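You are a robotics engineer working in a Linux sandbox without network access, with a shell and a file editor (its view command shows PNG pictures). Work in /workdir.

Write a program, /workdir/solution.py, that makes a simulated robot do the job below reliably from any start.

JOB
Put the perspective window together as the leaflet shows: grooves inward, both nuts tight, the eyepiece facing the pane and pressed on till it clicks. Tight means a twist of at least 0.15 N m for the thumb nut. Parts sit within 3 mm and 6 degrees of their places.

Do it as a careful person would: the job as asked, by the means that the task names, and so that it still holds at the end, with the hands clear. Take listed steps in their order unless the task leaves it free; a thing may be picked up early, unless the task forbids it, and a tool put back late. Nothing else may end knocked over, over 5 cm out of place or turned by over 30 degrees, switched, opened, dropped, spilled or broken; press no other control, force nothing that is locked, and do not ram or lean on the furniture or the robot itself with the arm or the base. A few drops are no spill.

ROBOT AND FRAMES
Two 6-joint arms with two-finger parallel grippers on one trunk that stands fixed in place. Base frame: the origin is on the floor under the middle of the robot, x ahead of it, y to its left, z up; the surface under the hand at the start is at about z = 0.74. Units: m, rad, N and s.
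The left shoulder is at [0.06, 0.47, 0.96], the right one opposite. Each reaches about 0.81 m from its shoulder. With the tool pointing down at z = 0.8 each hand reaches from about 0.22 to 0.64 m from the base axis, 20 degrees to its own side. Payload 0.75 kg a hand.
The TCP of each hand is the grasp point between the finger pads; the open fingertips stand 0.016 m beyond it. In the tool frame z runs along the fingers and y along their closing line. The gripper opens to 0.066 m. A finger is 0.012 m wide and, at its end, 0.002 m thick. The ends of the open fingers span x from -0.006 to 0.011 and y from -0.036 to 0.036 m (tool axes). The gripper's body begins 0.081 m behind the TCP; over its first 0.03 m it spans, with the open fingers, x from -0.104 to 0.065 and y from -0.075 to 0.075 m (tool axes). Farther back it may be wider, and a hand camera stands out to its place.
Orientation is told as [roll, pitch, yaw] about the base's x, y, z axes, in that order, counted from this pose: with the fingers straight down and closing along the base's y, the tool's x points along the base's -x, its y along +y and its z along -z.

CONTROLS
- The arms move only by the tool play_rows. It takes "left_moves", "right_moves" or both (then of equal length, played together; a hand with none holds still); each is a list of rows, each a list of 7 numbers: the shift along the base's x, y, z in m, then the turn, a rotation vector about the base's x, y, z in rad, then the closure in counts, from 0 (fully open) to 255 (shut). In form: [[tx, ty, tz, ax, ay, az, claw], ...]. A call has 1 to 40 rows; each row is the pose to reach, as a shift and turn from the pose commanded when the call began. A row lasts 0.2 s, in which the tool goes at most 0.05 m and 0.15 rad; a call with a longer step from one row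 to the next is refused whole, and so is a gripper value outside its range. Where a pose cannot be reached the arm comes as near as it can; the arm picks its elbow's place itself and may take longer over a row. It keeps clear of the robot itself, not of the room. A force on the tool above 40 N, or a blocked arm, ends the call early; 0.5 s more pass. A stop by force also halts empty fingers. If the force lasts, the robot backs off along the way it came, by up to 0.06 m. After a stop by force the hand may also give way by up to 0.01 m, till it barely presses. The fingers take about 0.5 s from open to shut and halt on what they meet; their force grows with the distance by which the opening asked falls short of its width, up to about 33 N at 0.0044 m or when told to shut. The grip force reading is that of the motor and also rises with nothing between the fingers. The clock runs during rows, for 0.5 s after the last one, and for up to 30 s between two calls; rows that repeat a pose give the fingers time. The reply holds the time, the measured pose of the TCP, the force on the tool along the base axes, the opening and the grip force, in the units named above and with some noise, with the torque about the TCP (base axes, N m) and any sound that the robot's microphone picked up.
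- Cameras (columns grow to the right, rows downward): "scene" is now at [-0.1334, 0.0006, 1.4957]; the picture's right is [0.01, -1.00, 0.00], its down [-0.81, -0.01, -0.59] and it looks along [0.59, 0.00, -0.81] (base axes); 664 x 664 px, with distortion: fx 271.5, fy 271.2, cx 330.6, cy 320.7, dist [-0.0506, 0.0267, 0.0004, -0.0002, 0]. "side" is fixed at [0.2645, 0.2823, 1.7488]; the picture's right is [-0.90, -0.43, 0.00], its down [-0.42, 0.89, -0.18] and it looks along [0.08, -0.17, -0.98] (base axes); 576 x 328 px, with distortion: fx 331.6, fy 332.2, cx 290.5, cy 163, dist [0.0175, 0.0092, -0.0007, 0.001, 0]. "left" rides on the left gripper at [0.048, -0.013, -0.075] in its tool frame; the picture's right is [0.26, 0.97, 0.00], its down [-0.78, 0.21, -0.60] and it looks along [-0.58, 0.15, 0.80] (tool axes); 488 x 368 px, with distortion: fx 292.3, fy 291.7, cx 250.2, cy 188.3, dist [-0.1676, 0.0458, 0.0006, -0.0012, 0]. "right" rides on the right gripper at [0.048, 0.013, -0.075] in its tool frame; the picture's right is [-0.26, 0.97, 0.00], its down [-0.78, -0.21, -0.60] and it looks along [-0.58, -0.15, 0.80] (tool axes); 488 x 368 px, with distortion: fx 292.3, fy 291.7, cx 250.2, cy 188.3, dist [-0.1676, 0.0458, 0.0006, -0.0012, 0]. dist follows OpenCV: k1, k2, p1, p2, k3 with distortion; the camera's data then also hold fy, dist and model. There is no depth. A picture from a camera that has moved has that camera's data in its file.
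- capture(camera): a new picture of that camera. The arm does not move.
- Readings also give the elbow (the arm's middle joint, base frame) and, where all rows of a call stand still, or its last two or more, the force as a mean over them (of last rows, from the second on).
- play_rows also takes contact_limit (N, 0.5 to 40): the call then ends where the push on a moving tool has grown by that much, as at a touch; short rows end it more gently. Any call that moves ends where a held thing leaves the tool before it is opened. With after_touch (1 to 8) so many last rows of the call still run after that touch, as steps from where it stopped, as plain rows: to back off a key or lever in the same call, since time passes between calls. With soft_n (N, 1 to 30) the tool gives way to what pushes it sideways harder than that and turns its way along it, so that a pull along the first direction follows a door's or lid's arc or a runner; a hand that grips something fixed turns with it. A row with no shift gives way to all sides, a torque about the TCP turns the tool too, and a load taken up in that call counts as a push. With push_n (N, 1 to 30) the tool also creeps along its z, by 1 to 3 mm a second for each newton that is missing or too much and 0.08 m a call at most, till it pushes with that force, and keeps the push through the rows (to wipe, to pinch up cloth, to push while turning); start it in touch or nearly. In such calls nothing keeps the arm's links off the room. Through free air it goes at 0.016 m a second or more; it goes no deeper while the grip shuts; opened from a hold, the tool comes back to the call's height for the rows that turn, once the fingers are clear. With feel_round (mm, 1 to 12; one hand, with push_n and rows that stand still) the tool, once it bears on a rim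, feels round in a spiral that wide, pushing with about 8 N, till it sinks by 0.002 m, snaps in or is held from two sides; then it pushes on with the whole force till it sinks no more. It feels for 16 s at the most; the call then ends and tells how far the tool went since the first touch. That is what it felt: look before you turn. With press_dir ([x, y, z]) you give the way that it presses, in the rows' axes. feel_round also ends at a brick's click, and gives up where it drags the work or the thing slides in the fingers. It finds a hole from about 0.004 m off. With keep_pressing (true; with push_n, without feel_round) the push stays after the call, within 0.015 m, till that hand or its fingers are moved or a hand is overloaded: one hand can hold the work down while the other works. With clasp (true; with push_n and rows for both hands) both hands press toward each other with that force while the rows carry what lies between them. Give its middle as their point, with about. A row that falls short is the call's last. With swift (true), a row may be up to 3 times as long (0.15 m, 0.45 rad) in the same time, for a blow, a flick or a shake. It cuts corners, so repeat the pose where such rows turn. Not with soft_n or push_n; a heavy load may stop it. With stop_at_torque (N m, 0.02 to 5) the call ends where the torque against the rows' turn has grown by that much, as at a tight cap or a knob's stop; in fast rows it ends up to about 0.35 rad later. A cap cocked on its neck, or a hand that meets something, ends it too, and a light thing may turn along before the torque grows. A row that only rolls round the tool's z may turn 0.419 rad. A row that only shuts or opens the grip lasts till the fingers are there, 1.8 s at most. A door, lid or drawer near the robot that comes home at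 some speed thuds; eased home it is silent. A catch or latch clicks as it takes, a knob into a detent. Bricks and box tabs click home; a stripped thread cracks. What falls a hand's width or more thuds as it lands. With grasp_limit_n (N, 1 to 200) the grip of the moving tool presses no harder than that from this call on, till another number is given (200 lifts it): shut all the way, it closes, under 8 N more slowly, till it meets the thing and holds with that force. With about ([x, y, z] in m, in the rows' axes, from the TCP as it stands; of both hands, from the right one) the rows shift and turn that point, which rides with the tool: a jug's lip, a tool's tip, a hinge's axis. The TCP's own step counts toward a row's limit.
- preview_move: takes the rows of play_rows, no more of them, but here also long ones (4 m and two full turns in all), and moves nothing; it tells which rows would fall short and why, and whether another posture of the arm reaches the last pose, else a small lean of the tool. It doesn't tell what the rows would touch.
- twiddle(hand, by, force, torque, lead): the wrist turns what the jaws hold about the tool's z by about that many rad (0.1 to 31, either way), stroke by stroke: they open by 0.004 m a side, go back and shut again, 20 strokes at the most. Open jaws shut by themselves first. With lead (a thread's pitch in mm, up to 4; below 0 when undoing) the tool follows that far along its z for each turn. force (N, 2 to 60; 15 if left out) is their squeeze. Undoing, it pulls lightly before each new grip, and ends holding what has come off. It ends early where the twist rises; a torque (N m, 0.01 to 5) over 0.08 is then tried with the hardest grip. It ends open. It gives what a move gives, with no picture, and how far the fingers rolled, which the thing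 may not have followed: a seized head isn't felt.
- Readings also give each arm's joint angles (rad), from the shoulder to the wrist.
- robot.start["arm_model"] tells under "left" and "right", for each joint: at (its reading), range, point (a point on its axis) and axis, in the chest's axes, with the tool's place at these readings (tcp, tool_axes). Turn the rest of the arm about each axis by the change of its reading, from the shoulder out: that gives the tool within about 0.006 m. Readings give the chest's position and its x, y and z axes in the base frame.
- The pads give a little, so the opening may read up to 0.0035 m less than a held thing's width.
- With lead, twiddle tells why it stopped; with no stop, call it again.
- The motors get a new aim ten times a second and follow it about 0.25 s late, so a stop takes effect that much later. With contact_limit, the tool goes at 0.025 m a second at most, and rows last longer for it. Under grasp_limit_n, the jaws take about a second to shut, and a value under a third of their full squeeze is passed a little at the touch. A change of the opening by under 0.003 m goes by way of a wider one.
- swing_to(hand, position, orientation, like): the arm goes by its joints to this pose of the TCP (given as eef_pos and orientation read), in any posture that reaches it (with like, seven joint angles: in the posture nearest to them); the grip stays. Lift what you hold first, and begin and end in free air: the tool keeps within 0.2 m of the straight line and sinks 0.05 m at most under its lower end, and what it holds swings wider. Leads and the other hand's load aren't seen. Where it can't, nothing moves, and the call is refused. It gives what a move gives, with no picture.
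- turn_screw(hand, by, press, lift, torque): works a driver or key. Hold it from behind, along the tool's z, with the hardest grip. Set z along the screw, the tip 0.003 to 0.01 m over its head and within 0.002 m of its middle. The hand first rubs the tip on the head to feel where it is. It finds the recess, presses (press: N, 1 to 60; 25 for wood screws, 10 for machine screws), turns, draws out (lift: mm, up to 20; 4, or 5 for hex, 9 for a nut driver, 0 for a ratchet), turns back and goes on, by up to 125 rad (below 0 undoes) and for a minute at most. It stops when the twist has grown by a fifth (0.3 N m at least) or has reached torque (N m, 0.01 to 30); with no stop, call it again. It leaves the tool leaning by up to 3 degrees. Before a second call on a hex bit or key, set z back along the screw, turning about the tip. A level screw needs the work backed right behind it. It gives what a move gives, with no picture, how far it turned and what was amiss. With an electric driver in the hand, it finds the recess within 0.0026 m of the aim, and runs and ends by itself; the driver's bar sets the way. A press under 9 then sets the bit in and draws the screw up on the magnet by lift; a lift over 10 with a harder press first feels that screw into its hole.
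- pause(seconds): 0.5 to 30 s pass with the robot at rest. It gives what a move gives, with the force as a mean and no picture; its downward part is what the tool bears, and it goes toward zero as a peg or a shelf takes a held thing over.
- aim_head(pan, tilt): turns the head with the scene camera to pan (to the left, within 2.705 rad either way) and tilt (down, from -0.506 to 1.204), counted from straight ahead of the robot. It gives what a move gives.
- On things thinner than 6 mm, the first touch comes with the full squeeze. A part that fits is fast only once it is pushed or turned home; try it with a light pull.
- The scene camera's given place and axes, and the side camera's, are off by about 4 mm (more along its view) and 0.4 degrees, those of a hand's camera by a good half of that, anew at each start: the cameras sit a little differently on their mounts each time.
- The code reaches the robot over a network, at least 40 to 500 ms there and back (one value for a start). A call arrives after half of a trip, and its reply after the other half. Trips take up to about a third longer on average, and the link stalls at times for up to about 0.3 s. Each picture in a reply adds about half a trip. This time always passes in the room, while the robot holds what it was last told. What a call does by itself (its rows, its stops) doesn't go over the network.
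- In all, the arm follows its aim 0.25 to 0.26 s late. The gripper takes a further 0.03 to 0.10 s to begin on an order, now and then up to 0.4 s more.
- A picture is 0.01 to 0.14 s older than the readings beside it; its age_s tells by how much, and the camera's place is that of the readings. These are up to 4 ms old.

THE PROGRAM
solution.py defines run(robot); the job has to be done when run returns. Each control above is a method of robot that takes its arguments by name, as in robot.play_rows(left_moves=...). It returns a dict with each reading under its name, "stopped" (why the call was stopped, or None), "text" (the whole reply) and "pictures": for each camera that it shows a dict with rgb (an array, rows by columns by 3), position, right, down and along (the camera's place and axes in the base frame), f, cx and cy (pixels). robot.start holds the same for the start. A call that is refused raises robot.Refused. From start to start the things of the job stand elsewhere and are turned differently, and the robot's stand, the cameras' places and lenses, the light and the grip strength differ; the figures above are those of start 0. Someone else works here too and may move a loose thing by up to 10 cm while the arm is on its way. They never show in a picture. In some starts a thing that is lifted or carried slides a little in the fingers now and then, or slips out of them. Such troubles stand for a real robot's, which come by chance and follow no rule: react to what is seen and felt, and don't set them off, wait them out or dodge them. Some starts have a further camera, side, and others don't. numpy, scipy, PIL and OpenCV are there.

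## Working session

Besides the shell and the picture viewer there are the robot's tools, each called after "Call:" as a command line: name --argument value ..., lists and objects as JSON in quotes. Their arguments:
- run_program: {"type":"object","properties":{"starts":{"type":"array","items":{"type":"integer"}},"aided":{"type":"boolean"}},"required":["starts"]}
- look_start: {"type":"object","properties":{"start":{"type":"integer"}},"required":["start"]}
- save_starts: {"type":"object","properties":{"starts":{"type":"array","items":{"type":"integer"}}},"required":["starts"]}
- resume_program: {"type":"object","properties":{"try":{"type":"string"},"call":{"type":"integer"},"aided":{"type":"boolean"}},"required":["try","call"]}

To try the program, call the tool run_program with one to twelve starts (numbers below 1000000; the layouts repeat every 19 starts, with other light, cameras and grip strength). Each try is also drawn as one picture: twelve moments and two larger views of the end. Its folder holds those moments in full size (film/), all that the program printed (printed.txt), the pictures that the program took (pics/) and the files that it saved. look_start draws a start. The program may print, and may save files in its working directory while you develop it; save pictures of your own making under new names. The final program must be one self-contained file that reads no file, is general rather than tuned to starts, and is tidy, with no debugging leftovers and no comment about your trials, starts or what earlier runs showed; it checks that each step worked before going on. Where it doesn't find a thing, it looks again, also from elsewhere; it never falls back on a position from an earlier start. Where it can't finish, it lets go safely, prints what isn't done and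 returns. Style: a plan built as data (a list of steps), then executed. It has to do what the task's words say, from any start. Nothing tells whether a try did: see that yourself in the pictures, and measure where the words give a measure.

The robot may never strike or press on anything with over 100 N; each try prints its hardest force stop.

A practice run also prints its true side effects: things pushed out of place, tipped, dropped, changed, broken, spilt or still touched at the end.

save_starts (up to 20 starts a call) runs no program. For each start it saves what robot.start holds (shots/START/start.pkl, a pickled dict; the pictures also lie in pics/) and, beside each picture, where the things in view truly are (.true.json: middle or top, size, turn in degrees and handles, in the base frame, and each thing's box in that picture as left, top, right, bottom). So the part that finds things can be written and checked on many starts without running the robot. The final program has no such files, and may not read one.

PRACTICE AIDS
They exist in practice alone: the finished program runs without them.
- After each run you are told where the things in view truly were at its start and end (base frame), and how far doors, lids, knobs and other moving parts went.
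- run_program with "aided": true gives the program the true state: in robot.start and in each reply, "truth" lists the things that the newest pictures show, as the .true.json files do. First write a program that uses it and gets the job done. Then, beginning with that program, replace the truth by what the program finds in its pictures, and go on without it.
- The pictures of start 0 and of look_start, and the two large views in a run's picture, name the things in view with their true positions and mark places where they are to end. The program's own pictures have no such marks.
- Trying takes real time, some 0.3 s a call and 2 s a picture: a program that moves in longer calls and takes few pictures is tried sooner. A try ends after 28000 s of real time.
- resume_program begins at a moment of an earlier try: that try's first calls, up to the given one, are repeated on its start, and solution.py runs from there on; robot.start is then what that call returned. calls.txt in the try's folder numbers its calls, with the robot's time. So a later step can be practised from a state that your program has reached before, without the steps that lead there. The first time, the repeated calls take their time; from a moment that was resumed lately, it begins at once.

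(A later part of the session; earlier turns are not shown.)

```bash
cd /workdir; cat src/03_shape.py src/05_view.py src/06_world.py
```

```text
# ---------------------------------------------------------------- shapes

class Shape:
    """A thing in its own frame: points on its edges, and the convex solids that it is made of.

    An edge point is a row of place, direction and the way to its darker side (zero if unknown).
    """

    def __init__(self, step=0.003):
        self.step, self.marks = step, np.zeros((0, 9))
        self.solids, self.rods, self.bars, self.boxes = [], [], [], []

    def mark(self, points, tangents, darker=0.0):
        self.marks = np.vstack([self.marks, np.hstack(np.broadcast_arrays(points, tangents, darker))])
        return self

    def line(self, a, b, step=None, darker=0.0):
        a, b = np.array(a, float), np.array(b, float)
        count = max(3, int(norm(b - a) / (step or self.step)))
        return self.mark(np.linspace(a, b, count + 2)[1:-1], (b - a) / norm(b - a), darker)

    def loop(self, corners, step=None, dark=0):
        """Corners counter-clockwise from above; dark is 1 if the inside is darker, -1 if lighter."""
        for a, b in zip(np.roll(corners, 1, 0), corners):
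            self.line(a, b, step, dark * np.cross(UP, b - a) / norm(b - a))
        return self

    def rect(self, x, y, z, step=None, dark=0):
        return self.loop([(x[0], y[0], z), (x[1], y[0], z), (x[1], y[1], z), (x[0], y[1], z)], step, dark)

    def block(self, x, y, z):
        low, high = np.transpose([x, y, z])
        self.solids.append((np.vstack([np.eye(3), -np.eye(3)]), np.r_[high, -low]))
        self.boxes.append((low, high))
        return self

    def box(self, x, y, z, step=None):
        self.rect(x, y, z[0], step).rect(x, y, z[1], step)
        for a in x:
            for b in y:
                self.line((a, b, z[0]), (a, b, z[1]), step)
        return self.block(x, y, z)

    def ring(self, centre, radius, axis=2, count=20, dark=0):
        spokes = self.spokes(axis, count)
        return self.mark(centre + radius * spokes, np.cross(np.eye(3)[axis], spokes), -dark * spokes)

    def bar(self, a, b, half):
        """A thin dark bar from a to b, of which only the outline shows."""
        self.bars.append((np.array(a, float), np.array(b, float), np.array(half)))
        return self

    @staticmethod
    def spokes(axis, count):
        angle = (np.arange(count) + 0.5) * 2 * np.pi / count
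        return np.roll(np.c_[np.cos(angle), np.sin(angle), 0 * angle], axis + 1, 1)

    def rod(self, foot, radius, length, axis=2, count=20, rims=(0, 1)):
        foot, along = np.array(foot, float), np.eye(3)[axis]
        for end in rims:
            self.ring(foot + along * length * end, radius, axis, count)
        planes = np.vstack([self.spokes(axis, 16), along, -along])
        self.solids.append((planes, planes @ foot + np.r_[np.full(16, radius * 0.985), length, 0]))
        self.boxes.append((foot - radius * (1 - along), foot + radius * (1 - along) + along * length))
        self.rods.append((foot, along, radius, length))
        return self

    def hull(self, corners):
        planes = np.unique(ConvexHull(corners).equations.round(7), axis=0)
        self.solids.append((planes[:, :3], -planes[:, 3]))
        return self

    def edges(self, eye):
        """All edge points, with the outlines of rods and bars as seen from eye. A grid seen edge-on has none."""
        seen = Shape(0.0015)
        if self.bars and abs(eye[1]) < 0.33 * norm(eye - self.marks[:, :3].mean(0)):
            return seen.marks
        for foot, along, radius, length in self.rods:
            out = eye - foot - along * ((eye - foot) @ along)
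            far = norm(out)
            if far > 1.5 * radius:
                across = np.cross(along, out / far) * np.sqrt(1 - (radius / far) ** 2)
                for sign in (1, -1):
                    start = foot + radius * (out * radius / far ** 2 + sign * across)
                    seen.line(start, start + along * length)
        for a, b, half in self.bars:
            across = np.cross(b - a, eye - a)
            for side in (across / norm(across), -across / norm(across)):
                seen.line(a + np.sign(side) * half, b + np.sign(side) * half, 0.0035, -side)
        return np.vstack([self.marks, seen.marks])

    def hides(self, points, eye, grow=-0.0002):
        hidden = np.zeros(len(points), bool)
        for planes, limits in self.solids:
            rate = (eye - points) @ planes.T
            rate[abs(rate) < 1e-12] = 1e-12
            share = (limits + grow - points @ planes.T) / rate
            hidden |= np.where(rate < 0, share, 0).max(1).clip(0) < np.where(rate > 0, share, 1).min(1).clip(None, 1)
        return hidden

    def distance(self, points):
        """Distance from points to the boxes round the solids; negative inside."""
        low, high = np.transpose(self.boxes, (1, 0, 2))
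        over = np.maximum(low - points[..., None, :], points[..., None, :] - high)
        return (norm(over.clip(0)) + over.max(-1).clip(None, 0)).min(-1)

    def core(self, count):
        """Points spread through the solids."""
        rng = np.random.default_rng(0)
        points = np.vstack([rng.uniform(low, high, (int(np.prod(np.sort(high - low)[1:]) * 2e6) + 1, 3)) for low, high in self.boxes])
        if self.solids:
            points = points[np.any([(points @ planes.T < limits).all(1) for planes, limits in self.solids], 0)]
        return rng.permutation(points)[:count]

    def skin(self, step=0.012):
        """Points along the edges of the boxes round the solids."""
        wire = Shape(step)
        for low, high in self.boxes:
            wire.box(*zip(low, high)).mark(np.array(list(itertools.product(*zip(low, high)))), 0.0)
        return wire.marks[:, :3]


def span(half, middle=0.0):
    return middle - half, middle + half


# ---------------------------------------------------------------- pictures

def merit(found):
    return found['fit'] - 0.004 * found['surprise']


def recognised(found):
    return bool(found) and found['fit'] > 0.45 and found['surprise'] < 30 and found['count'] > 25


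class View:
    """One picture with its lens; `m` is always a thing's pose in the camera's frame."""

    def __init__(self, camera, picture):
        self.camera, self.rgb = camera, np.asarray(picture['rgb'])
        self.focal = np.array([picture['f'], picture.get('fy', picture['f'])])
        self.centre = np.array([picture['cx'], picture['cy']])
        self.dist = np.array(picture.get('dist', np.zeros(5)), float)
        axes = np.array([picture[k] for k in ('right', 'down', 'along')], float).T
        self.given = pose(picture['position'], Rotation.from_matrix(axes).as_matrix())
        self.size = np.array(self.rgb.shape[1::-1])
        mix = np.array([[0.33, 0.34, 0.33], [1.1, -1.1, 0], [0.3, 0.3, -0.6]], np.float32)
        tones = cv2.GaussianBlur(self.rgb.astype(np.float32) @ mix.T, (0, 0), 0.7)
        self.slopes = cv2.Scharr(tones, -1, 1, 0) / 32, cv2.Scharr(tones, -1, 0, 1) / 32

    def pixels(self, points):
        depth = np.maximum(points[..., 2], 1e-3)
        x, y = points[..., 0] / depth, points[..., 1] / depth
        r2 = np.minimum(x * x + y * y, 4)
        k1, k2, p1, p2 = self.dist[:4]
        scale = 1 + r2 * (k1 + k2 * r2) + 2 * (p2 * x + p1 * y)
        return np.stack([(x * scale + p2 * r2) * self.focal[0] + self.centre[0],
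                         (y * scale + p1 * r2) * self.focal[1] + self.centre[1]], -1)

    def shows(self, points, blockers=()):
        """Which points, in the camera's frame, lie in the picture and are not covered."""
        uv = self.pixels(points)
        ok = (points[:, 2] > 0.02) & (uv > 3).all(1) & (uv < self.size - 4).all(1)
        for shape, m, grow in blockers:
            back = inv(m)
            ok[ok] = ~shape.hides(apply(back, points[ok]), back[:3, 3], grow)
        return ok

    def outline(self, shape, m, blockers, every=1):
        """The edge points in sight; for each its normal in the picture, and 1 or -1 if that points to the dark."""
        marks = shape.edges(inv(m)[:3, 3])[::every]
        itself = [] if shape.bars else [(shape, m, -0.0002)]
        marks = marks[self.shows(apply(m, marks[:, :3]), [*itself, *blockers])]
        points = marks[:, :3]
        uv = self.pixels(apply(m, points))
        run, darker = (self.pixels(apply(m, points + way * 1e-4)) - uv for way in (marks[:, 3:6], marks[:, 6:]))
        normals = run[:, ::-1] * [-1, 1] / (norm(run)[:, None] + 1e-12)
        return points, np.c_[normals, np.sign(np.sum(normals * darker, 1))]

    def rates(self, m, points):
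        """How the points move in the picture per unit of shift and turn of their thing."""
        uv = self.pixels(apply(m, points))
        return uv, np.stack([self.pixels(apply(m @ nudge(e), points)) - uv for e in np.eye(6) * 1e-5], -1) / 1e-5

    def contrast(self, uv, normals):
        """Strength of an edge across each normal, at several pixels for each."""
        gx, gy = (cv2.remap(g, uv.astype(np.float32), None, cv2.INTER_LINEAR) for g in self.slopes)
        nx, ny, dark = normals.astype(np.float32).T[:, :, None, None]
        across = gx * nx + gy * ny
        return np.maximum(norm(across) - 0.7 * norm(gy * nx - gx * ny), 0) * ((across * dark)[..., 0] <= 0)

    def nearest_edges(self, uv, normals, reach):
        steps = np.arange(-int(2 * reach) - 2, int(2 * reach) + 3) * 0.5
        g = self.contrast(uv[:, None] + steps[:, None] * normals[:, None, :2], normals)
        inner = g[:, 1:-1]
        strength = np.where((inner >= g[:, :-2]) & (inner > g[:, 2:]), inner ** 2 / (inner ** 2 + 16), 0)
        i, j = np.arange(len(g)), (strength * np.exp(-(steps[1:-1] / reach) ** 2)).argmax(1)
        a, b, c = g[i, j], g[i, j + 1], g[i, j + 2]
        return steps[j + 1] + 0.25 * np.clip((a - c) / np.minimum(a - 2 * b + c, -1e-6), -1, 1), strength[i, j]

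    def refine(self, shape, m, expected, trust, blockers, reaches):
        """Draws the model onto the nearest edges. Gives the pose, its information and the share that fits."""
        for reach in reaches:
            points, normals = self.outline(shape, m, blockers)
            if len(points) < 12:
                return None
            uv, rates = self.rates(m, points)
            jac = np.einsum('ni,nij->nj', normals[:, :2], rates)
            offset, strength = self.nearest_edges(uv, normals, reach)
            prior, step = between(expected, m), np.zeros(6)
            for _ in range(3):
                weight = strength / (1 + ((offset - jac @ step) / (0.35 * reach)) ** 2) ** 2
                weight *= 1 / (0.25 + weight.sum() / 250)
                info = jac.T @ (jac * weight[:, None])
                step = np.linalg.solve(info + trust, jac.T @ (weight * offset) - trust @ prior)
            m = m @ nudge(step)
        miss = offset - jac @ step
        return {'pose': m, 'info': info, 'pull': jac.T @ (weight * miss), 'count': len(miss),
                'fit': float(np.mean(strength * (abs(miss) < 0.9)))}

    def locate(self, shape, expected, cov, blockers):
        """The best match of a shape among the poses that the covariance allows."""
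        points, normals = self.outline(shape, expected, blockers)
        if len(points) < 12:
            return None
        trust = np.linalg.inv(cov)
        some = slice(None, None, 1 + len(points) // 160)
        uv, rates = self.rates(expected, points[some])
        root = np.linalg.cholesky(cov)
        _, spread, modes = np.linalg.svd((rates @ root).reshape(-1, 6) / np.sqrt(len(uv)), full_matrices=False)
        starts = [expected]
        if spread[0] > 1.0:
            modes = modes[spread > 0.6]
            rng = np.random.default_rng(0)
            draws = rng.normal(0, 1.25, (int(np.clip(np.prod(np.maximum(2.5 * spread, 1)) * 12, 60, 4000)), len(modes)))
            shifts = rates @ root @ modes.T

            def rating(draws):
                g = self.contrast(uv[:, None] + (shifts @ draws.T).transpose(0, 2, 1), normals[some])
                return (g / (g + 5)).mean(0) - 0.004 * np.sum(draws ** 2, 1)

            for _ in range(2):
                best = draws[np.argsort(-rating(draws))[:30]]
                draws = np.repeat(best, 20, 0)
                draws = np.vstack([best, draws + rng.normal(0, 1, draws.shape) * 1.2 / spread[:len(modes)].clip(2)])
            picks = []
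            for draw in draws[np.argsort(-rating(draws))[:150]]:
                if len(picks) < 3 and all(norm((draw - p) * spread[:len(modes)]) > 2.5 for p in picks):
                    picks.append(draw)
            starts = [expected @ nudge(root @ modes.T @ p) for p in picks]
        found = [self.refine(shape, m, expected, trust, blockers, (3, 2.5, 2, 1.5, 1.5)) for m in starts]
        found = [f for f in found if f]
        for f in found:
            off = between(expected, f['pose'])
            f['surprise'], f['spread'] = float(off @ trust @ off), spread[0]
        return max(found, key=merit, default=None)


# ---------------------------------------------------------------- what is known

SMALL = 0.02
JOINT_ERROR = np.array([0.018, 0.012, 0.016, 0.035, 0.04, 0.045])


class Thing:
    """A part or fixture. It rides on its parent: None (the room), a hand's name or another thing."""

    def __init__(self, name):
        self.name, self.kind = name, name.rstrip(' 12')
        self.shape = SHAPES[self.kind]
        self.core = self.shape.core(80)
        self.small = norm(self.core[:, :2]).max() < SMALL and self.kind != 'upright'
        self.parent, self.anchor, self.found = None, np.eye(4), False
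        self.vague = False  # found by its colour, with its turn still unknown


class World:
    """Kalman filter over joint offsets, camera mounts and the poses of things."""

    def __init__(self, things):
        self.things = {name: Thing(name) for name in things}
        keys = ['left', 'right', 'left lens', 'right lens', 'scene lens', 'shake', *self.things]
        self.slot = {key: slice(6 * i, 6 * i + 6) for i, key in enumerate(keys)}
        self.x, self.cov = np.zeros(6 * len(keys)), np.zeros((6 * len(keys),) * 2)
        self.readings, self.widths, self.mounts = {}, {}, {}
        for side in SIDES:
            self.forget(side, JOINT_ERROR)
            self.forget(side + ' lens', (0.0018, 0.0018, 0.003, 0.004, 0.004, 0.004))
        self.forget('scene lens', (0.004, 0.004, 0.008, 0.007, 0.007, 0.007))

    def forget(self, key, sigma):
        s = self.slot[key]
        self.x[s] = self.cov[s, :] = self.cov[:, s] = 0
        self.loosen(key, sigma)

    def loosen(self, key, sigma):
        s = self.slot[key]
        self.cov[s, s] += np.diag(np.square(sigma))

    def unsettle(self, name, about, sigma):
        """A thing may have shifted and turned by sigma, in the axes and about the origin of a pose in the room."""
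        s, lever = self.slot[name], adjoint(inv(self.where(name)) @ about)
        self.cov[s, s] += lever @ np.diag(np.square(sigma)) @ lever.T

    def offsets(self, side):
        return self.x[self.slot[side]]

    def frame(self, key):
        """Pose of a hand or thing in the room, and its twist per unit of each unknown."""
        if key is None:
            return np.eye(4), np.zeros((6, len(self.x)))
        if key in SIDES:
            q = self.readings[key] + self.offsets(key)
            jac = np.zeros((6, len(self.x)))
            jac[:, self.slot[key]] = joint_twists(key, q)
            return forward(key, q), jac
        thing = self.things[key]
        return self.extend(*self.frame(thing.parent), thing.anchor, key)

    def extend(self, m, jac, anchor, key):
        m = m @ anchor @ nudge(self.x[self.slot[key]])
        jac[:, self.slot[key]] += adjoint(m)
        return m, jac

    def root(self, name):
        parent = self.things[name].parent
        return self.root(parent) if parent in self.things else name

    def known(self):
        return [t for t in self.things.values() if self.things[self.root(t.name)].found]

    def unfound(self):
        return [t.name for t in self.things.values() if t.parent is None and not t.found]

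    def missing(self):
        """The things that are not found but needed, which an emptied holder is not."""
        laden = {t.parent for t in self.things.values()}
        return [name for name in self.unfound() if name in laden or not name.endswith(('holder', 'rest'))]

    def lose(self, name):
        self.things[name].parent, self.things[name].found = None, False

    def where(self, key):
        return self.frame(key)[0]

    def eye(self, view):
        if view.camera in SIDES:
            lens = self.extend(*self.frame(view.camera), self.mounts[view.camera], view.camera + ' lens')
        else:
            lens = self.extend(*self.frame(None), view.given, 'scene lens')
        return self.extend(*lens, np.eye(4), 'shake')

    def mount(self, side):
        return self.mounts[side] @ nudge(self.x[self.slot[side + ' lens']])

    @staticmethod
    def relative(a, b):
        return inv(a[0]) @ b[0], adjoint(inv(b[0])) @ (b[1] - a[1])

    def doubt(self, a, b):
        """Standard deviations of b's pose relative to a, in b's axes."""
        jac = self.relative(self.frame(a), self.frame(b))[1]
        return np.sqrt(np.diag(jac @ self.cov @ jac.T))

    def put(self, name, parent, m, sigma):
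        """Starts afresh with a thing at pose m on its parent."""
        thing = self.things[name]
        thing.parent, thing.anchor, thing.found = parent, m, True
        self.forget(name, sigma)

    def hand_over(self, name, parent):
        """The thing stays where it is but rides on another parent from now on."""
        m, jac = self.relative(self.frame(parent), self.frame(name))
        s, change = self.slot[name], np.eye(len(self.x))
        change[s] = jac
        self.cov = change @ self.cov @ change.T
        self.things[name].parent, self.things[name].anchor, self.x[s] = parent, m, 0

    def fuse(self, model, measured, info, pull=0.0):
        """Takes in a measured relative pose; model() gives the predicted one and its rates."""
        before = self.x.copy()
        for _ in range(3):
            m, jac = model()
            gain = self.cov @ jac.T @ np.linalg.inv(np.eye(6) + info @ jac @ self.cov @ jac.T)
            self.x = before + gain @ (pull + info @ (between(m, measured) + jac @ (self.x - before)))
        self.cov = self.cov - gain @ info @ jac @ self.cov
        self.cov = (self.cov + self.cov.T) / 2

    def constrain(self, parent, name, m, sigma):
        """Takes in that a thing lies at m from its parent, as far as sigma says."""
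        self.fuse(lambda: self.relative(self.frame(parent), self.frame(name)), m, np.diag(1 / np.square(sigma)))

    def blockers(self, view, but=None, things=True):
        back = inv(self.eye(view)[0])
        found = [(t.shape, back @ self.where(t.name), -0.0002) for t in self.known() if things and t.name != but]
        for side in SIDES:
            tool = back @ self.where(side)
            found += [(shape, tool @ m, 0.001) for shape, m in hand_shapes(self.widths[side], side != view.camera)]
        return found

    def in_sight(self, view):
        """For each known thing, the share of it that a picture shows past the hands."""
        back, hands = inv(self.eye(view)[0]), self.blockers(view, things=False)
        return {t: view.shows(apply(back @ self.where(t.name), t.core), hands).mean() for t in self.known() if t.kind != 'leaflet'}

    def match(self, view, name, turn=np.eye(4)):
        m, jac = self.relative(self.eye(view), self.frame(name))
        jac = adjoint(inv(turn)) @ jac
        cov = jac @ self.cov @ jac.T + np.diag([1e-9] * 3 + [1e-7] * 3)
        return view.locate(self.things[name].shape, m @ turn, cov, self.blockers(view, name))

    def turn(self, name, turn):
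        """Takes a thing's frame to be turned, and keeps what is known about its place."""
        thing, s, change = self.things[name], self.slot[name], np.eye(len(self.x))
        thing.anchor, self.x[s], change[s, s] = thing.anchor @ nudge(self.x[s]) @ turn, 0, adjoint(inv(turn))
        self.cov = change @ self.cov @ change.T

    def accept(self, view, name, found):
        self.fuse(lambda: self.relative(self.eye(view), self.frame(name)), found['pose'], found['info'], found['pull'])

    def foresee(self, view, q, name, against):
        """The variances of a thing's pose against another after a picture from the posture q."""
        side, now = view.camera, self.readings[view.camera]
        wanted = self.relative(self.frame(against), self.frame(name))[1]
        self.readings[side], cov, keys = q - self.offsets(side), self.cov.copy(), {name, against} & set(self.things)
        for key in keys:
            cov[self.slot[key], self.slot[key]] += np.diag([0.002] * 3 + [0.02] * 3) ** 2
        for key in keys:
            m, jac = self.relative(self.eye(view), self.frame(key))
            points, normals = view.outline(self.things[key].shape, m, self.blockers(view, key), 3)
            if len(points) > 10:
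                rows = np.einsum('ni,nij->nj', normals[:, :2], view.rates(m, points)[1])
                info = rows.T @ rows / (0.25 + len(rows) / 120)
                cov = cov - cov @ jac.T @ np.linalg.solve(np.eye(6) + info @ jac @ cov @ jac.T, info @ jac @ cov)
        self.readings[side] = now
        return np.diag(wanted @ cov @ wanted.T)

    def new_picture(self):
        self.forget('shake', (0.0002, 0.0002, 0.0003, 0.001, 0.001, 0.0007))
        for name in self.things:
            self.loosen(name, (0.0001, 0.0001, 0.00003, 0.0003, 0.0003, 0.001))

    # Room to move

    def carried(self, side):
        return [t for t in self.things.values() if t.parent == side]

    def body(self, side, postures, width, load=()):
        """Centres (posture, ball, xyz) and radii of the balls that fill an arm and its load."""
        elbow, wrist, tool, _ = chain(side, postures)
        balls = np.vstack([hand_balls(width)] + [np.c_[points, 0 * points[:, 0]] for points in load])
        hand = apply_each(tool, balls[:, :3])
        fore = np.linspace(wrist, elbow, 7, axis=1)
        return np.hstack([hand, fore]), np.r_[balls[:, 3], np.full(7, 0.045)]

    def load(self, side):
        back = inv(self.where(side))
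        return [apply(back @ self.where(t.name), t.shape.skin()) for t in self.carried(side)]

    def obstacles(self, ignore=()):
        things = [t for t in self.known() if t.name not in ignore and t.parent not in SIDES]
        return [(TRUNK, np.eye(4))] + [(t.shape, self.where(t.name)) for t in things]

    def clearance(self, side, postures, width=None, load=None, obstacles=None, other=None):
        """For each posture, the least gap between the arm with its load and anything else.

        `other` holds the postures of the other arm to keep away from; its present one if left out.
        """
        width = self.widths[side] if width is None else width
        centres, radii = self.body(side, np.reshape(postures, (-1, 6)), width, self.load(side) if load is None else load)
        gaps = centres[..., 2] - TABLE
        low, high = centres.min((0, 1)), centres.max((0, 1))
        for shape, m in self.obstacles() if obstacles is None else obstacles:
            if norm(np.maximum(low - m[:3, 3], m[:3, 3] - high).clip(0)) < np.abs(shape.boxes).max() * 1.8 + 0.08:
                gaps = np.minimum(gaps, shape.distance(apply(inv(m), centres)))
        gaps = (gaps - radii).min(1)
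        mate = MATE[side]
        for q in [self.readings[mate] + self.offsets(mate)] if other is None else other:
            theirs, sizes = self.body(mate, [q], self.widths[mate], self.load(mate))
            apart = cdist(centres.reshape(-1, 3), theirs[0]) - sizes
            gaps = np.minimum(gaps, (apart.min(1).reshape(len(centres), -1) - radii).min(1) - 0.02)
        return gaps
```

```bash
cd /workdir; cat src/07_arm.py src/08_search.py
```

```text
# ---------------------------------------------------------------- moving

STICTION = np.array([0.0055, 0.014, 0.006, 0.003, 0.004, 0.007])
STIFFNESS = np.array([45.0, 210.0, 225.0, 14.0, 40.0, 12.0])
DITHER = (0, 1.5, -1.3, 1.05, -0.8, 0.55, -0.3, 0, 0)
FREE = np.zeros(3)


class Arm:
    """Drives one arm to true poses, against the sag, give and friction of its joints."""

    def __init__(self, job, side):
        self.job, self.side, self.world = job, side, job.world
        self.claw, self.aim, self.trim = 0, None, np.zeros(6)
        self.adrift = True  # the pose last commanded is known only roughly

    @property
    def joints(self):
        return self.world.readings[self.side] + self.world.offsets(self.side)

    @property
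    def tool(self):
        return self.world.where(self.side)

    @property
    def width(self):
        return self.world.widths[self.side]

    def sag(self, q):
        elbow, wrist, tool, _ = chain(self.side, q)
        levers = np.diff([SHOULDER[self.side], elbow, wrist, tool[:3, 3]], axis=0) @ [np.cos(q[0]), np.sin(q[0]), 0]
        return np.array([0, levers @ [0.055, 0.027, 0.015], levers @ [0, 0.036, 0.015], 0, levers[2] * 0.015, 0])

    def aim_for(self, q):
        return q - self.world.offsets(self.side) - self.sag(q) + self.trim

    def give(self, q, force, point):
        """How far the joints must be led for a point of the tool to push with a force."""
        lever = apply(forward(self.side, q), point)
        return joint_twists(self.side, q).T @ np.r_[force, np.cross(lever, force)] / STIFFNESS

    def relax(self):
        """Commands the pose in which the arm is, so that the command is known and nothing is pushed."""
        job, self.aim = self.job, self.aim_for(self.joints)
        m = forward(self.side, self.aim)
        angles = Rotation.from_matrix(m[:3, :3] @ FINGERS_DOWN).as_euler('xyz')
        try:
            job.call('swing_to', hand=self.side, position=m[:3, 3].tolist(), orientation=angles.tolist(),
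                     like=list(job.reply[self.side + '_joint angles']))
            self.adrift = False
        except job.robot.Refused:
            self.adrift = True

    def rows(self, aims):
        start, self.aim, turn, rows = forward(self.side, self.aim), aims[-1], np.zeros(3), []
        for m in forward(self.side, np.array(aims)):
            short = rotvec(m[:3, :3] @ start[:3, :3].T)
            turn = min(short, short * (1 - 2 * np.pi / max(norm(short), 1e-9)), key=lambda v: norm(v - turn))
            rows.append([*map(float, m[:3, 3] - start[:3, 3]), *map(float, turn), self.claw])
        return rows

    def roll(self, angle, step=0.4, **options):
        """Turns the last joint alone to an angle."""
        end = np.r_[self.aim[:5], angle]
        aims = np.linspace(self.aim, end, int(abs(angle - self.aim[5]) / step) + 2)[1:]
        reply = self.job.call('play_rows', **{self.side + '_moves': self.rows([*aims, end])}, **options)
        if reply['stopped']:
            self.relax()
        return reply

    def play(self, aims, claw=None, **options):
        """Plays the aims as rows, one for each, or more where the step is too long for one."""
        self.claw = self.claw if claw is None else claw
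        postures, last = [], self.aim
        for aim in aims:
            tools = forward(self.side, np.linspace(last, aim, 9))
            shift, turn = norm(np.diff(tools[:, :3, 3], axis=0)), norm(np.diff(tools[:, :3, :3], axis=0).reshape(8, 9))
            count = int(8 * max(shift.max() / 0.044, turn.max() / np.sqrt(2) / 0.135)) + 1
            postures += list(np.linspace(last, aim, count + 1)[1:])
            last = aim
        for first in range(0, len(postures), 40):
            reply = self.job.call('play_rows', **{self.side + '_moves': self.rows(postures[first:first + 40])}, **options)
            if reply['stopped'] or abs(self.aim_for(self.joints) - self.aim).max() > 0.25:
                self.relax()
                break
        return reply

    def lead(self, legs, point=(0, 0, 0), force=FREE):
        """Aims for legs of (tool pose, force, rows): each joint is led by its friction and by what the force takes."""
        last, q = self.tool, self.joints
        ahead, aims = self.aim - self.aim_for(q) - self.give(q, force, point), []
        for target, push, count in legs:
            for share in np.arange(1, count + 1) / count:
                before, q = q, solve(self.side, blend(last, target, share))
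                if slack(q) < -0.12:
                    raise Trouble('a move is out of reach')
                ahead = np.clip(ahead + 4 * (q - before), -STICTION, STICTION)
                aims.append(self.aim_for(q) + ahead + self.give(q, force + (push - force) * share, point))
            last, force = target, push
        return aims

    def work(self, legs, point=(0, 0, 0), force=FREE, **options):
        aims = self.lead(legs, point, force)
        return self.play(aims + aims[-1:], **options)

    def glide(self, target, step=0.01, **options):
        way = between(self.tool, target)
        return self.work([(target, FREE, int(max(norm(way[:3]), 0.2 * norm(way[3:])) / step) + 2)], **options)

    def rise(self, height):
        return self.glide(raised(self.tool, height), 0.005)

    def settle(self, target, within=0.001, point=(0, 0, 0), tries=5):
        """Shakes the friction out of the joints, and corrects till the point of the tool is where it should be."""
        q = solve(self.side, target)
        for attempt in range(tries):
            self.play([self.aim_for(q) + k * STICTION for k in DITHER])
            miss = norm(apply(self.tool, point) - apply(target, point))
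            if miss < within * (1 + attempt / tries):
                break
            if miss > 0.015:
                self.relax()
                raise Trouble('the %s hand is held up' % self.side)
            self.trim = (self.trim + 0.4 * (q - self.joints)).clip(-0.012, 0.012)
        return miss

    def lifted(self, q, height):
        """A posture with the tool higher up, drawn in toward the shoulder as far as reach asks."""
        tool = raised(forward(self.side, q), height)
        inward = np.array([-np.cos(q[0]), -np.sin(q[0]), 0])
        options = solve(self.side, np.array([pose(inward * d) @ tool for d in np.arange(0, 0.2, 0.01)]))
        return options[np.argmax(slack(options) > 0)]

    def route(self, goal, width=None, detours=100, slope=0.2):
        """Postures that lead to the goal without touching anything, with any load kept over the table; or None."""
        world, start = self.world, self.joints
        load, obstacles = world.load(self.side), world.obstacles()
        ends = forward(self.side, [start, goal])[:, :3, 3]
        room = world.clearance(self.side, [start, goal], width, load, obstacles)

        def free(a, b):
            postures = np.linspace(a, b, int(abs(a - b) @ [0.55, 0.55, 0.4, 0.25, 0.25, 0.1] / 0.02) + 2)
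            places = forward(self.side, postures)[:, :3, 3]
            if load and inset(self.job.table, places).min() < min(0.04, inset(self.job.table, ends).min() - 0.01):
                return False
            need = np.minimum((room - 0.004 + slope * cdist(places, ends)).min(1), 0.04 if load else 0.025)
            return slack(b) > -0.1 and (world.clearance(self.side, postures, width, load, obstacles) > need).all()

        if free(start, goal):
            return [goal]
        heights = (0.03, 0.06, 0.1, 0.15, 0.2)
        outs = [start] + [q for q in (self.lifted(start, h) for h in heights) if free(start, q)]
        ins = [goal] + [q for q in (self.lifted(goal, h) for h in heights) if free(goal, q)]
        for i, j in sorted(itertools.product(range(len(outs)), range(len(ins))), key=sum)[1:]:
            if free(outs[i], ins[j]):
                return [outs[i], ins[j], goal]
        rng = np.random.default_rng(0)
        for _ in range(detours):
            a, b = outs[rng.integers(len(outs))], ins[rng.integers(len(ins))]
            via = a + (b - a) * rng.random(6) + rng.normal((0, -0.45, 0.1, 0, 0, 0), (0.2, 0.3, 0.3, 0.1, 0.3, 0.3))
            via = via.clip(JOINT_LOW, JOINT_HIGH)
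            if free(a, via) and free(via, b):
                return [a, via, b, goal]
        return None

    def travel(self, target, claw=None, tail=DITHER):
        goal = solve(self.side, target)
        width = None if claw is None else max(self.width, OPEN * (1 - claw / 255))
        route = slack(goal) > -0.05 and (self.route(goal, width) or self.route(goal, width, slope=0.04))
        if not route:
            raise Trouble('no free way for the %s arm' % self.side)
        self.trim *= 0.5
        aims = [self.aim_for(q) for q in route]
        reply = self.play(aims + [aims[-1] + k * STICTION for k in tail], claw)
        if reply['stopped']:
            raise Trouble('the %s arm was stopped: %s' % (self.side, reply['stopped']))
        if self.adrift:
            self.relax()

    def grip(self, claw, **options):
        return self.play([self.aim] * 3, claw, **options)


# ---------------------------------------------------------------- finding things by their colours

# Log red and blue against green, and log brightness, all counted from the table's.
PALETTE = {'table': [(0, 0, 0.15), (0, 0, -0.15), (0.04, 0, -0.35), (0.08, -0.02, -0.55)],
           'pale': [(0.25, -0.16, 0), (0.36, -0.2, 0.2), (0.4, -0.27, -0.05), (0.45, -0.35, -0.35),
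                    (0.47, -0.52, -0.55), (0.55, -0.6, -0.9)],
           'red': [(0.52, -0.2, -0.1), (0.58, -0.25, -0.35), (0.66, -0.3, -0.65), (0.75, -0.35, -1.0)],
           'brass': [(0.13, -0.15, 0.45), (0.12, -0.35, 0.55), (0.27, -0.6, 0.3), (0.28, -0.65, -0.2), (0.38, -0.9, 0),
                     (0.45, -1.1, -0.5), (0.5, -1.0, -0.9)],
           'dark': [(0.2, 0.05, -0.85), (0.35, 0.08, -1.1), (0.3, 0.08, -1.5), (0.5, 0.05, -1.6)],
           'glass': [(0.1, 0.1, -0.05), (0.17, 0.1, -0.35), (0.28, 0.05, -0.3)],
           'white': [(0.16, 0.1, 0.7), (0.18, 0.08, 0.4)]}
MATERIAL = {'base': 'red', 'rail': 'red', 'nut': 'brass', 'eyepiece': 'dark', 'pane': 'glass'}
REGION = ((0.12, 0.9), (-0.75, 0.75))


def inset(outline, points):
    """How far points lie inside an outline of half planes."""
    return -(points[..., :2] @ outline[:, :2].T + outline[:, 2]).max(-1)


class Chart:
    """A picture sorted into materials. What is accounted for gets covered up."""

    def __init__(self, view, eye):
        self.view, self.back = view, inv(eye)
        logs = np.log(cv2.GaussianBlur(view.rgb.astype(np.float32), (0, 0), 0.6) + 8)
        tones = np.dstack([logs[..., 0] - logs[..., 1], logs[..., 2] - logs[..., 1], logs.mean(2)])
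        self.open = np.pad(np.ones(np.subtract(tones.shape[:2], 2), np.uint8), 1)
        at = self.at(grid((0.3, 0.7, 0.006), (-0.55, 0.55, 0.006), (TABLE, 1)))
        samples = tones[at][self.open[at] > 0]
        samples = samples[(samples[:, 0] < -0.06) & (samples[:, 2] > 4)]
        self.reliable = len(samples) > 100
        scale = np.float32([1 / 0.055, 1 / 0.1, 1 / 0.25])
        tones = (tones - (np.median(samples, 0) if self.reliable else 0)) * scale
        apart = [np.min([cv2.transform((tones - np.float32(shade) * scale) ** 2, np.ones((1, 3))) for shade in shades], 0)
                 for shades in PALETTE.values()]
        nearest = np.argmin(apart + [np.full_like(apart[0], 12)], 0)
        self.shows = {material: nearest == k for k, material in enumerate(PALETTE)}
        top = cv2.findNonZero(cv2.morphologyEx(self.shows['table'].astype(np.uint8), cv2.MORPH_OPEN, np.ones((7, 7))))
        if top is not None:
            self.open *= cv2.fillConvexPoly(np.zeros_like(self.open), cv2.convexHull(top), 1)

    def at(self, points):
        uv = np.clip(self.view.pixels(apply(self.back, points)) + 0.5, 0, self.view.size - 1).astype(int)
        return uv[..., 1], uv[..., 0]

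    def cover(self, points, margin):
        """Covers the convex hull of some points."""
        points = apply(self.back, points)
        points = points[points[:, 2] > 0.005]
        if len(points) > 2:
            hull = cv2.convexHull(np.clip(self.view.pixels(points), -3000, 3000).round().astype(np.int32))
            cv2.fillConvexPoly(self.open, hull, 0)
            cv2.polylines(self.open, [hull], True, 0, 1 + int(2 * margin * self.view.focal[0] / points[:, 2].mean()))

    def patch(self, material, within=None):
        """The convex hull of the largest patch of a material, as if it lay in the table's plane."""
        points = grid((*REGION[0], 0.004), (*REGION[1], 0.004), (TABLE, 1))
        shown = self.shows[material][self.at(points)] & (within is None or inset(within, points) > 0.02)
        shown = shown.reshape(len(set(points[:, 1])), -1).astype(np.uint8)
        count, patches, stats, _ = cv2.connectedComponentsWithStats(cv2.morphologyEx(shown, cv2.MORPH_OPEN, np.ones((3, 3))))
        if count < 2:
            raise Trouble('nothing %s is in sight' % material)
        return ConvexHull(points[patches.ravel() == 1 + stats[1:, cv2.CC_STAT_AREA].argmax(), :2])

    def leaflet(self, table):
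        """The leaflet stands on the long near side of the white patch."""
        hull = self.patch('white', table)
        corners = hull.points[hull.vertices]
        sides = np.roll(corners, -1, 0) - corners
        along = sides[np.argmax(-sides[:, 1] - 2 * abs(sides[:, 0]))]
        local = corners @ spin(2, bearing(along))[:2, :2]
        foot = local[local[:, 1] < local[:, 1].min() + 0.03]
        return flat(0, 0, TABLE, bearing(along)) @ pose(((foot[:, 0].min() + foot[:, 0].max()) / 2, foot[:, 1].min(), 0))

    def bare(self, points):
        """Of the points in plain sight, the share that shows the bare table."""
        at = self.at(points)
        return np.sum(self.open[at] * self.shows['table'][at]) / max(self.open[at].sum(), len(points) / 2)

    def gain(self, things):
        right = np.any([self.shows[MATERIAL.get(t.kind, 'pale')] for t in things], 0)
        return np.select([right, self.shows['table']], [1, -1], -0.2).astype(np.float32) * self.open

    def search(self, group, table):
        """Poses on the table in which a group of (thing, pose) shows its colours, with their scores, the best first."""
        probes = [(self.gain([t for t, _ in group]), apply(group[0][1], group[0][0].core))]
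        probes += [(self.gain([t]), apply(m, t.core[:40])) for t, m in group[1:]]
        core = probes[0][1]
        size = norm(core[:, :2]).max()
        ring = Shape.spokes(2, 16) * (size + 0.006 + core[:, 2].max() / 2) + core.mean(0)

        def score(poses):
            fill = np.hstack([gain[self.at(apply_each(poses, points))] for gain, points in probes]).mean(1)
            around = self.at(apply_each(poses, ring))
            return fill - np.mean(probes[0][0][around] > 0, 1) - np.clip(0.5 - self.shows['table'][around].mean(1), 0, 1)

        step, swing = (0.004, 1.57) if size < SMALL else (0.009, 0.2)
        places = grid((*REGION[0], step), (*REGION[1], step), (TABLE, 1))
        places = places[inset(table, places) > -0.012]
        near = sum(np.sum(gain[self.at(places[:, None] + points[:10] * (0.5, 0.5, 1))] > 0, 1) for gain, points in probes)
        places = places[np.argsort(-near)[:300]]
        poses = flat(places[:, :1], places[:, 1:2], TABLE, np.arange(0, 6.25, swing)).reshape(-1, 4, 4)
        scores, found = score(poses), []
        x, y, yaw = grid(*[(-1, 1.1, 1 / 3)] * 3).T
        while len(found) < 4 and scores.max() > max([0.1] + [s - 0.3 for _, s in found]):
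            best = poses[scores.argmax()]
            scores[(norm(poses[:, :2, 3] - best[:2, 3]) < 0.02 + size / 3) & (size * abs(wrap(yaw_of(poses) - yaw_of(best))) < 0.06)] = -1
            fine = score(best @ flat(x * step, y * step, 0, yaw * min(swing, 0.2)))
            top = fine > fine.max() - 0.03
            found.append((best @ flat(x[top].mean() * step, y[top].mean() * step, 0, yaw[top].mean() * min(swing, 0.2)), fine.max()))
        return found
```

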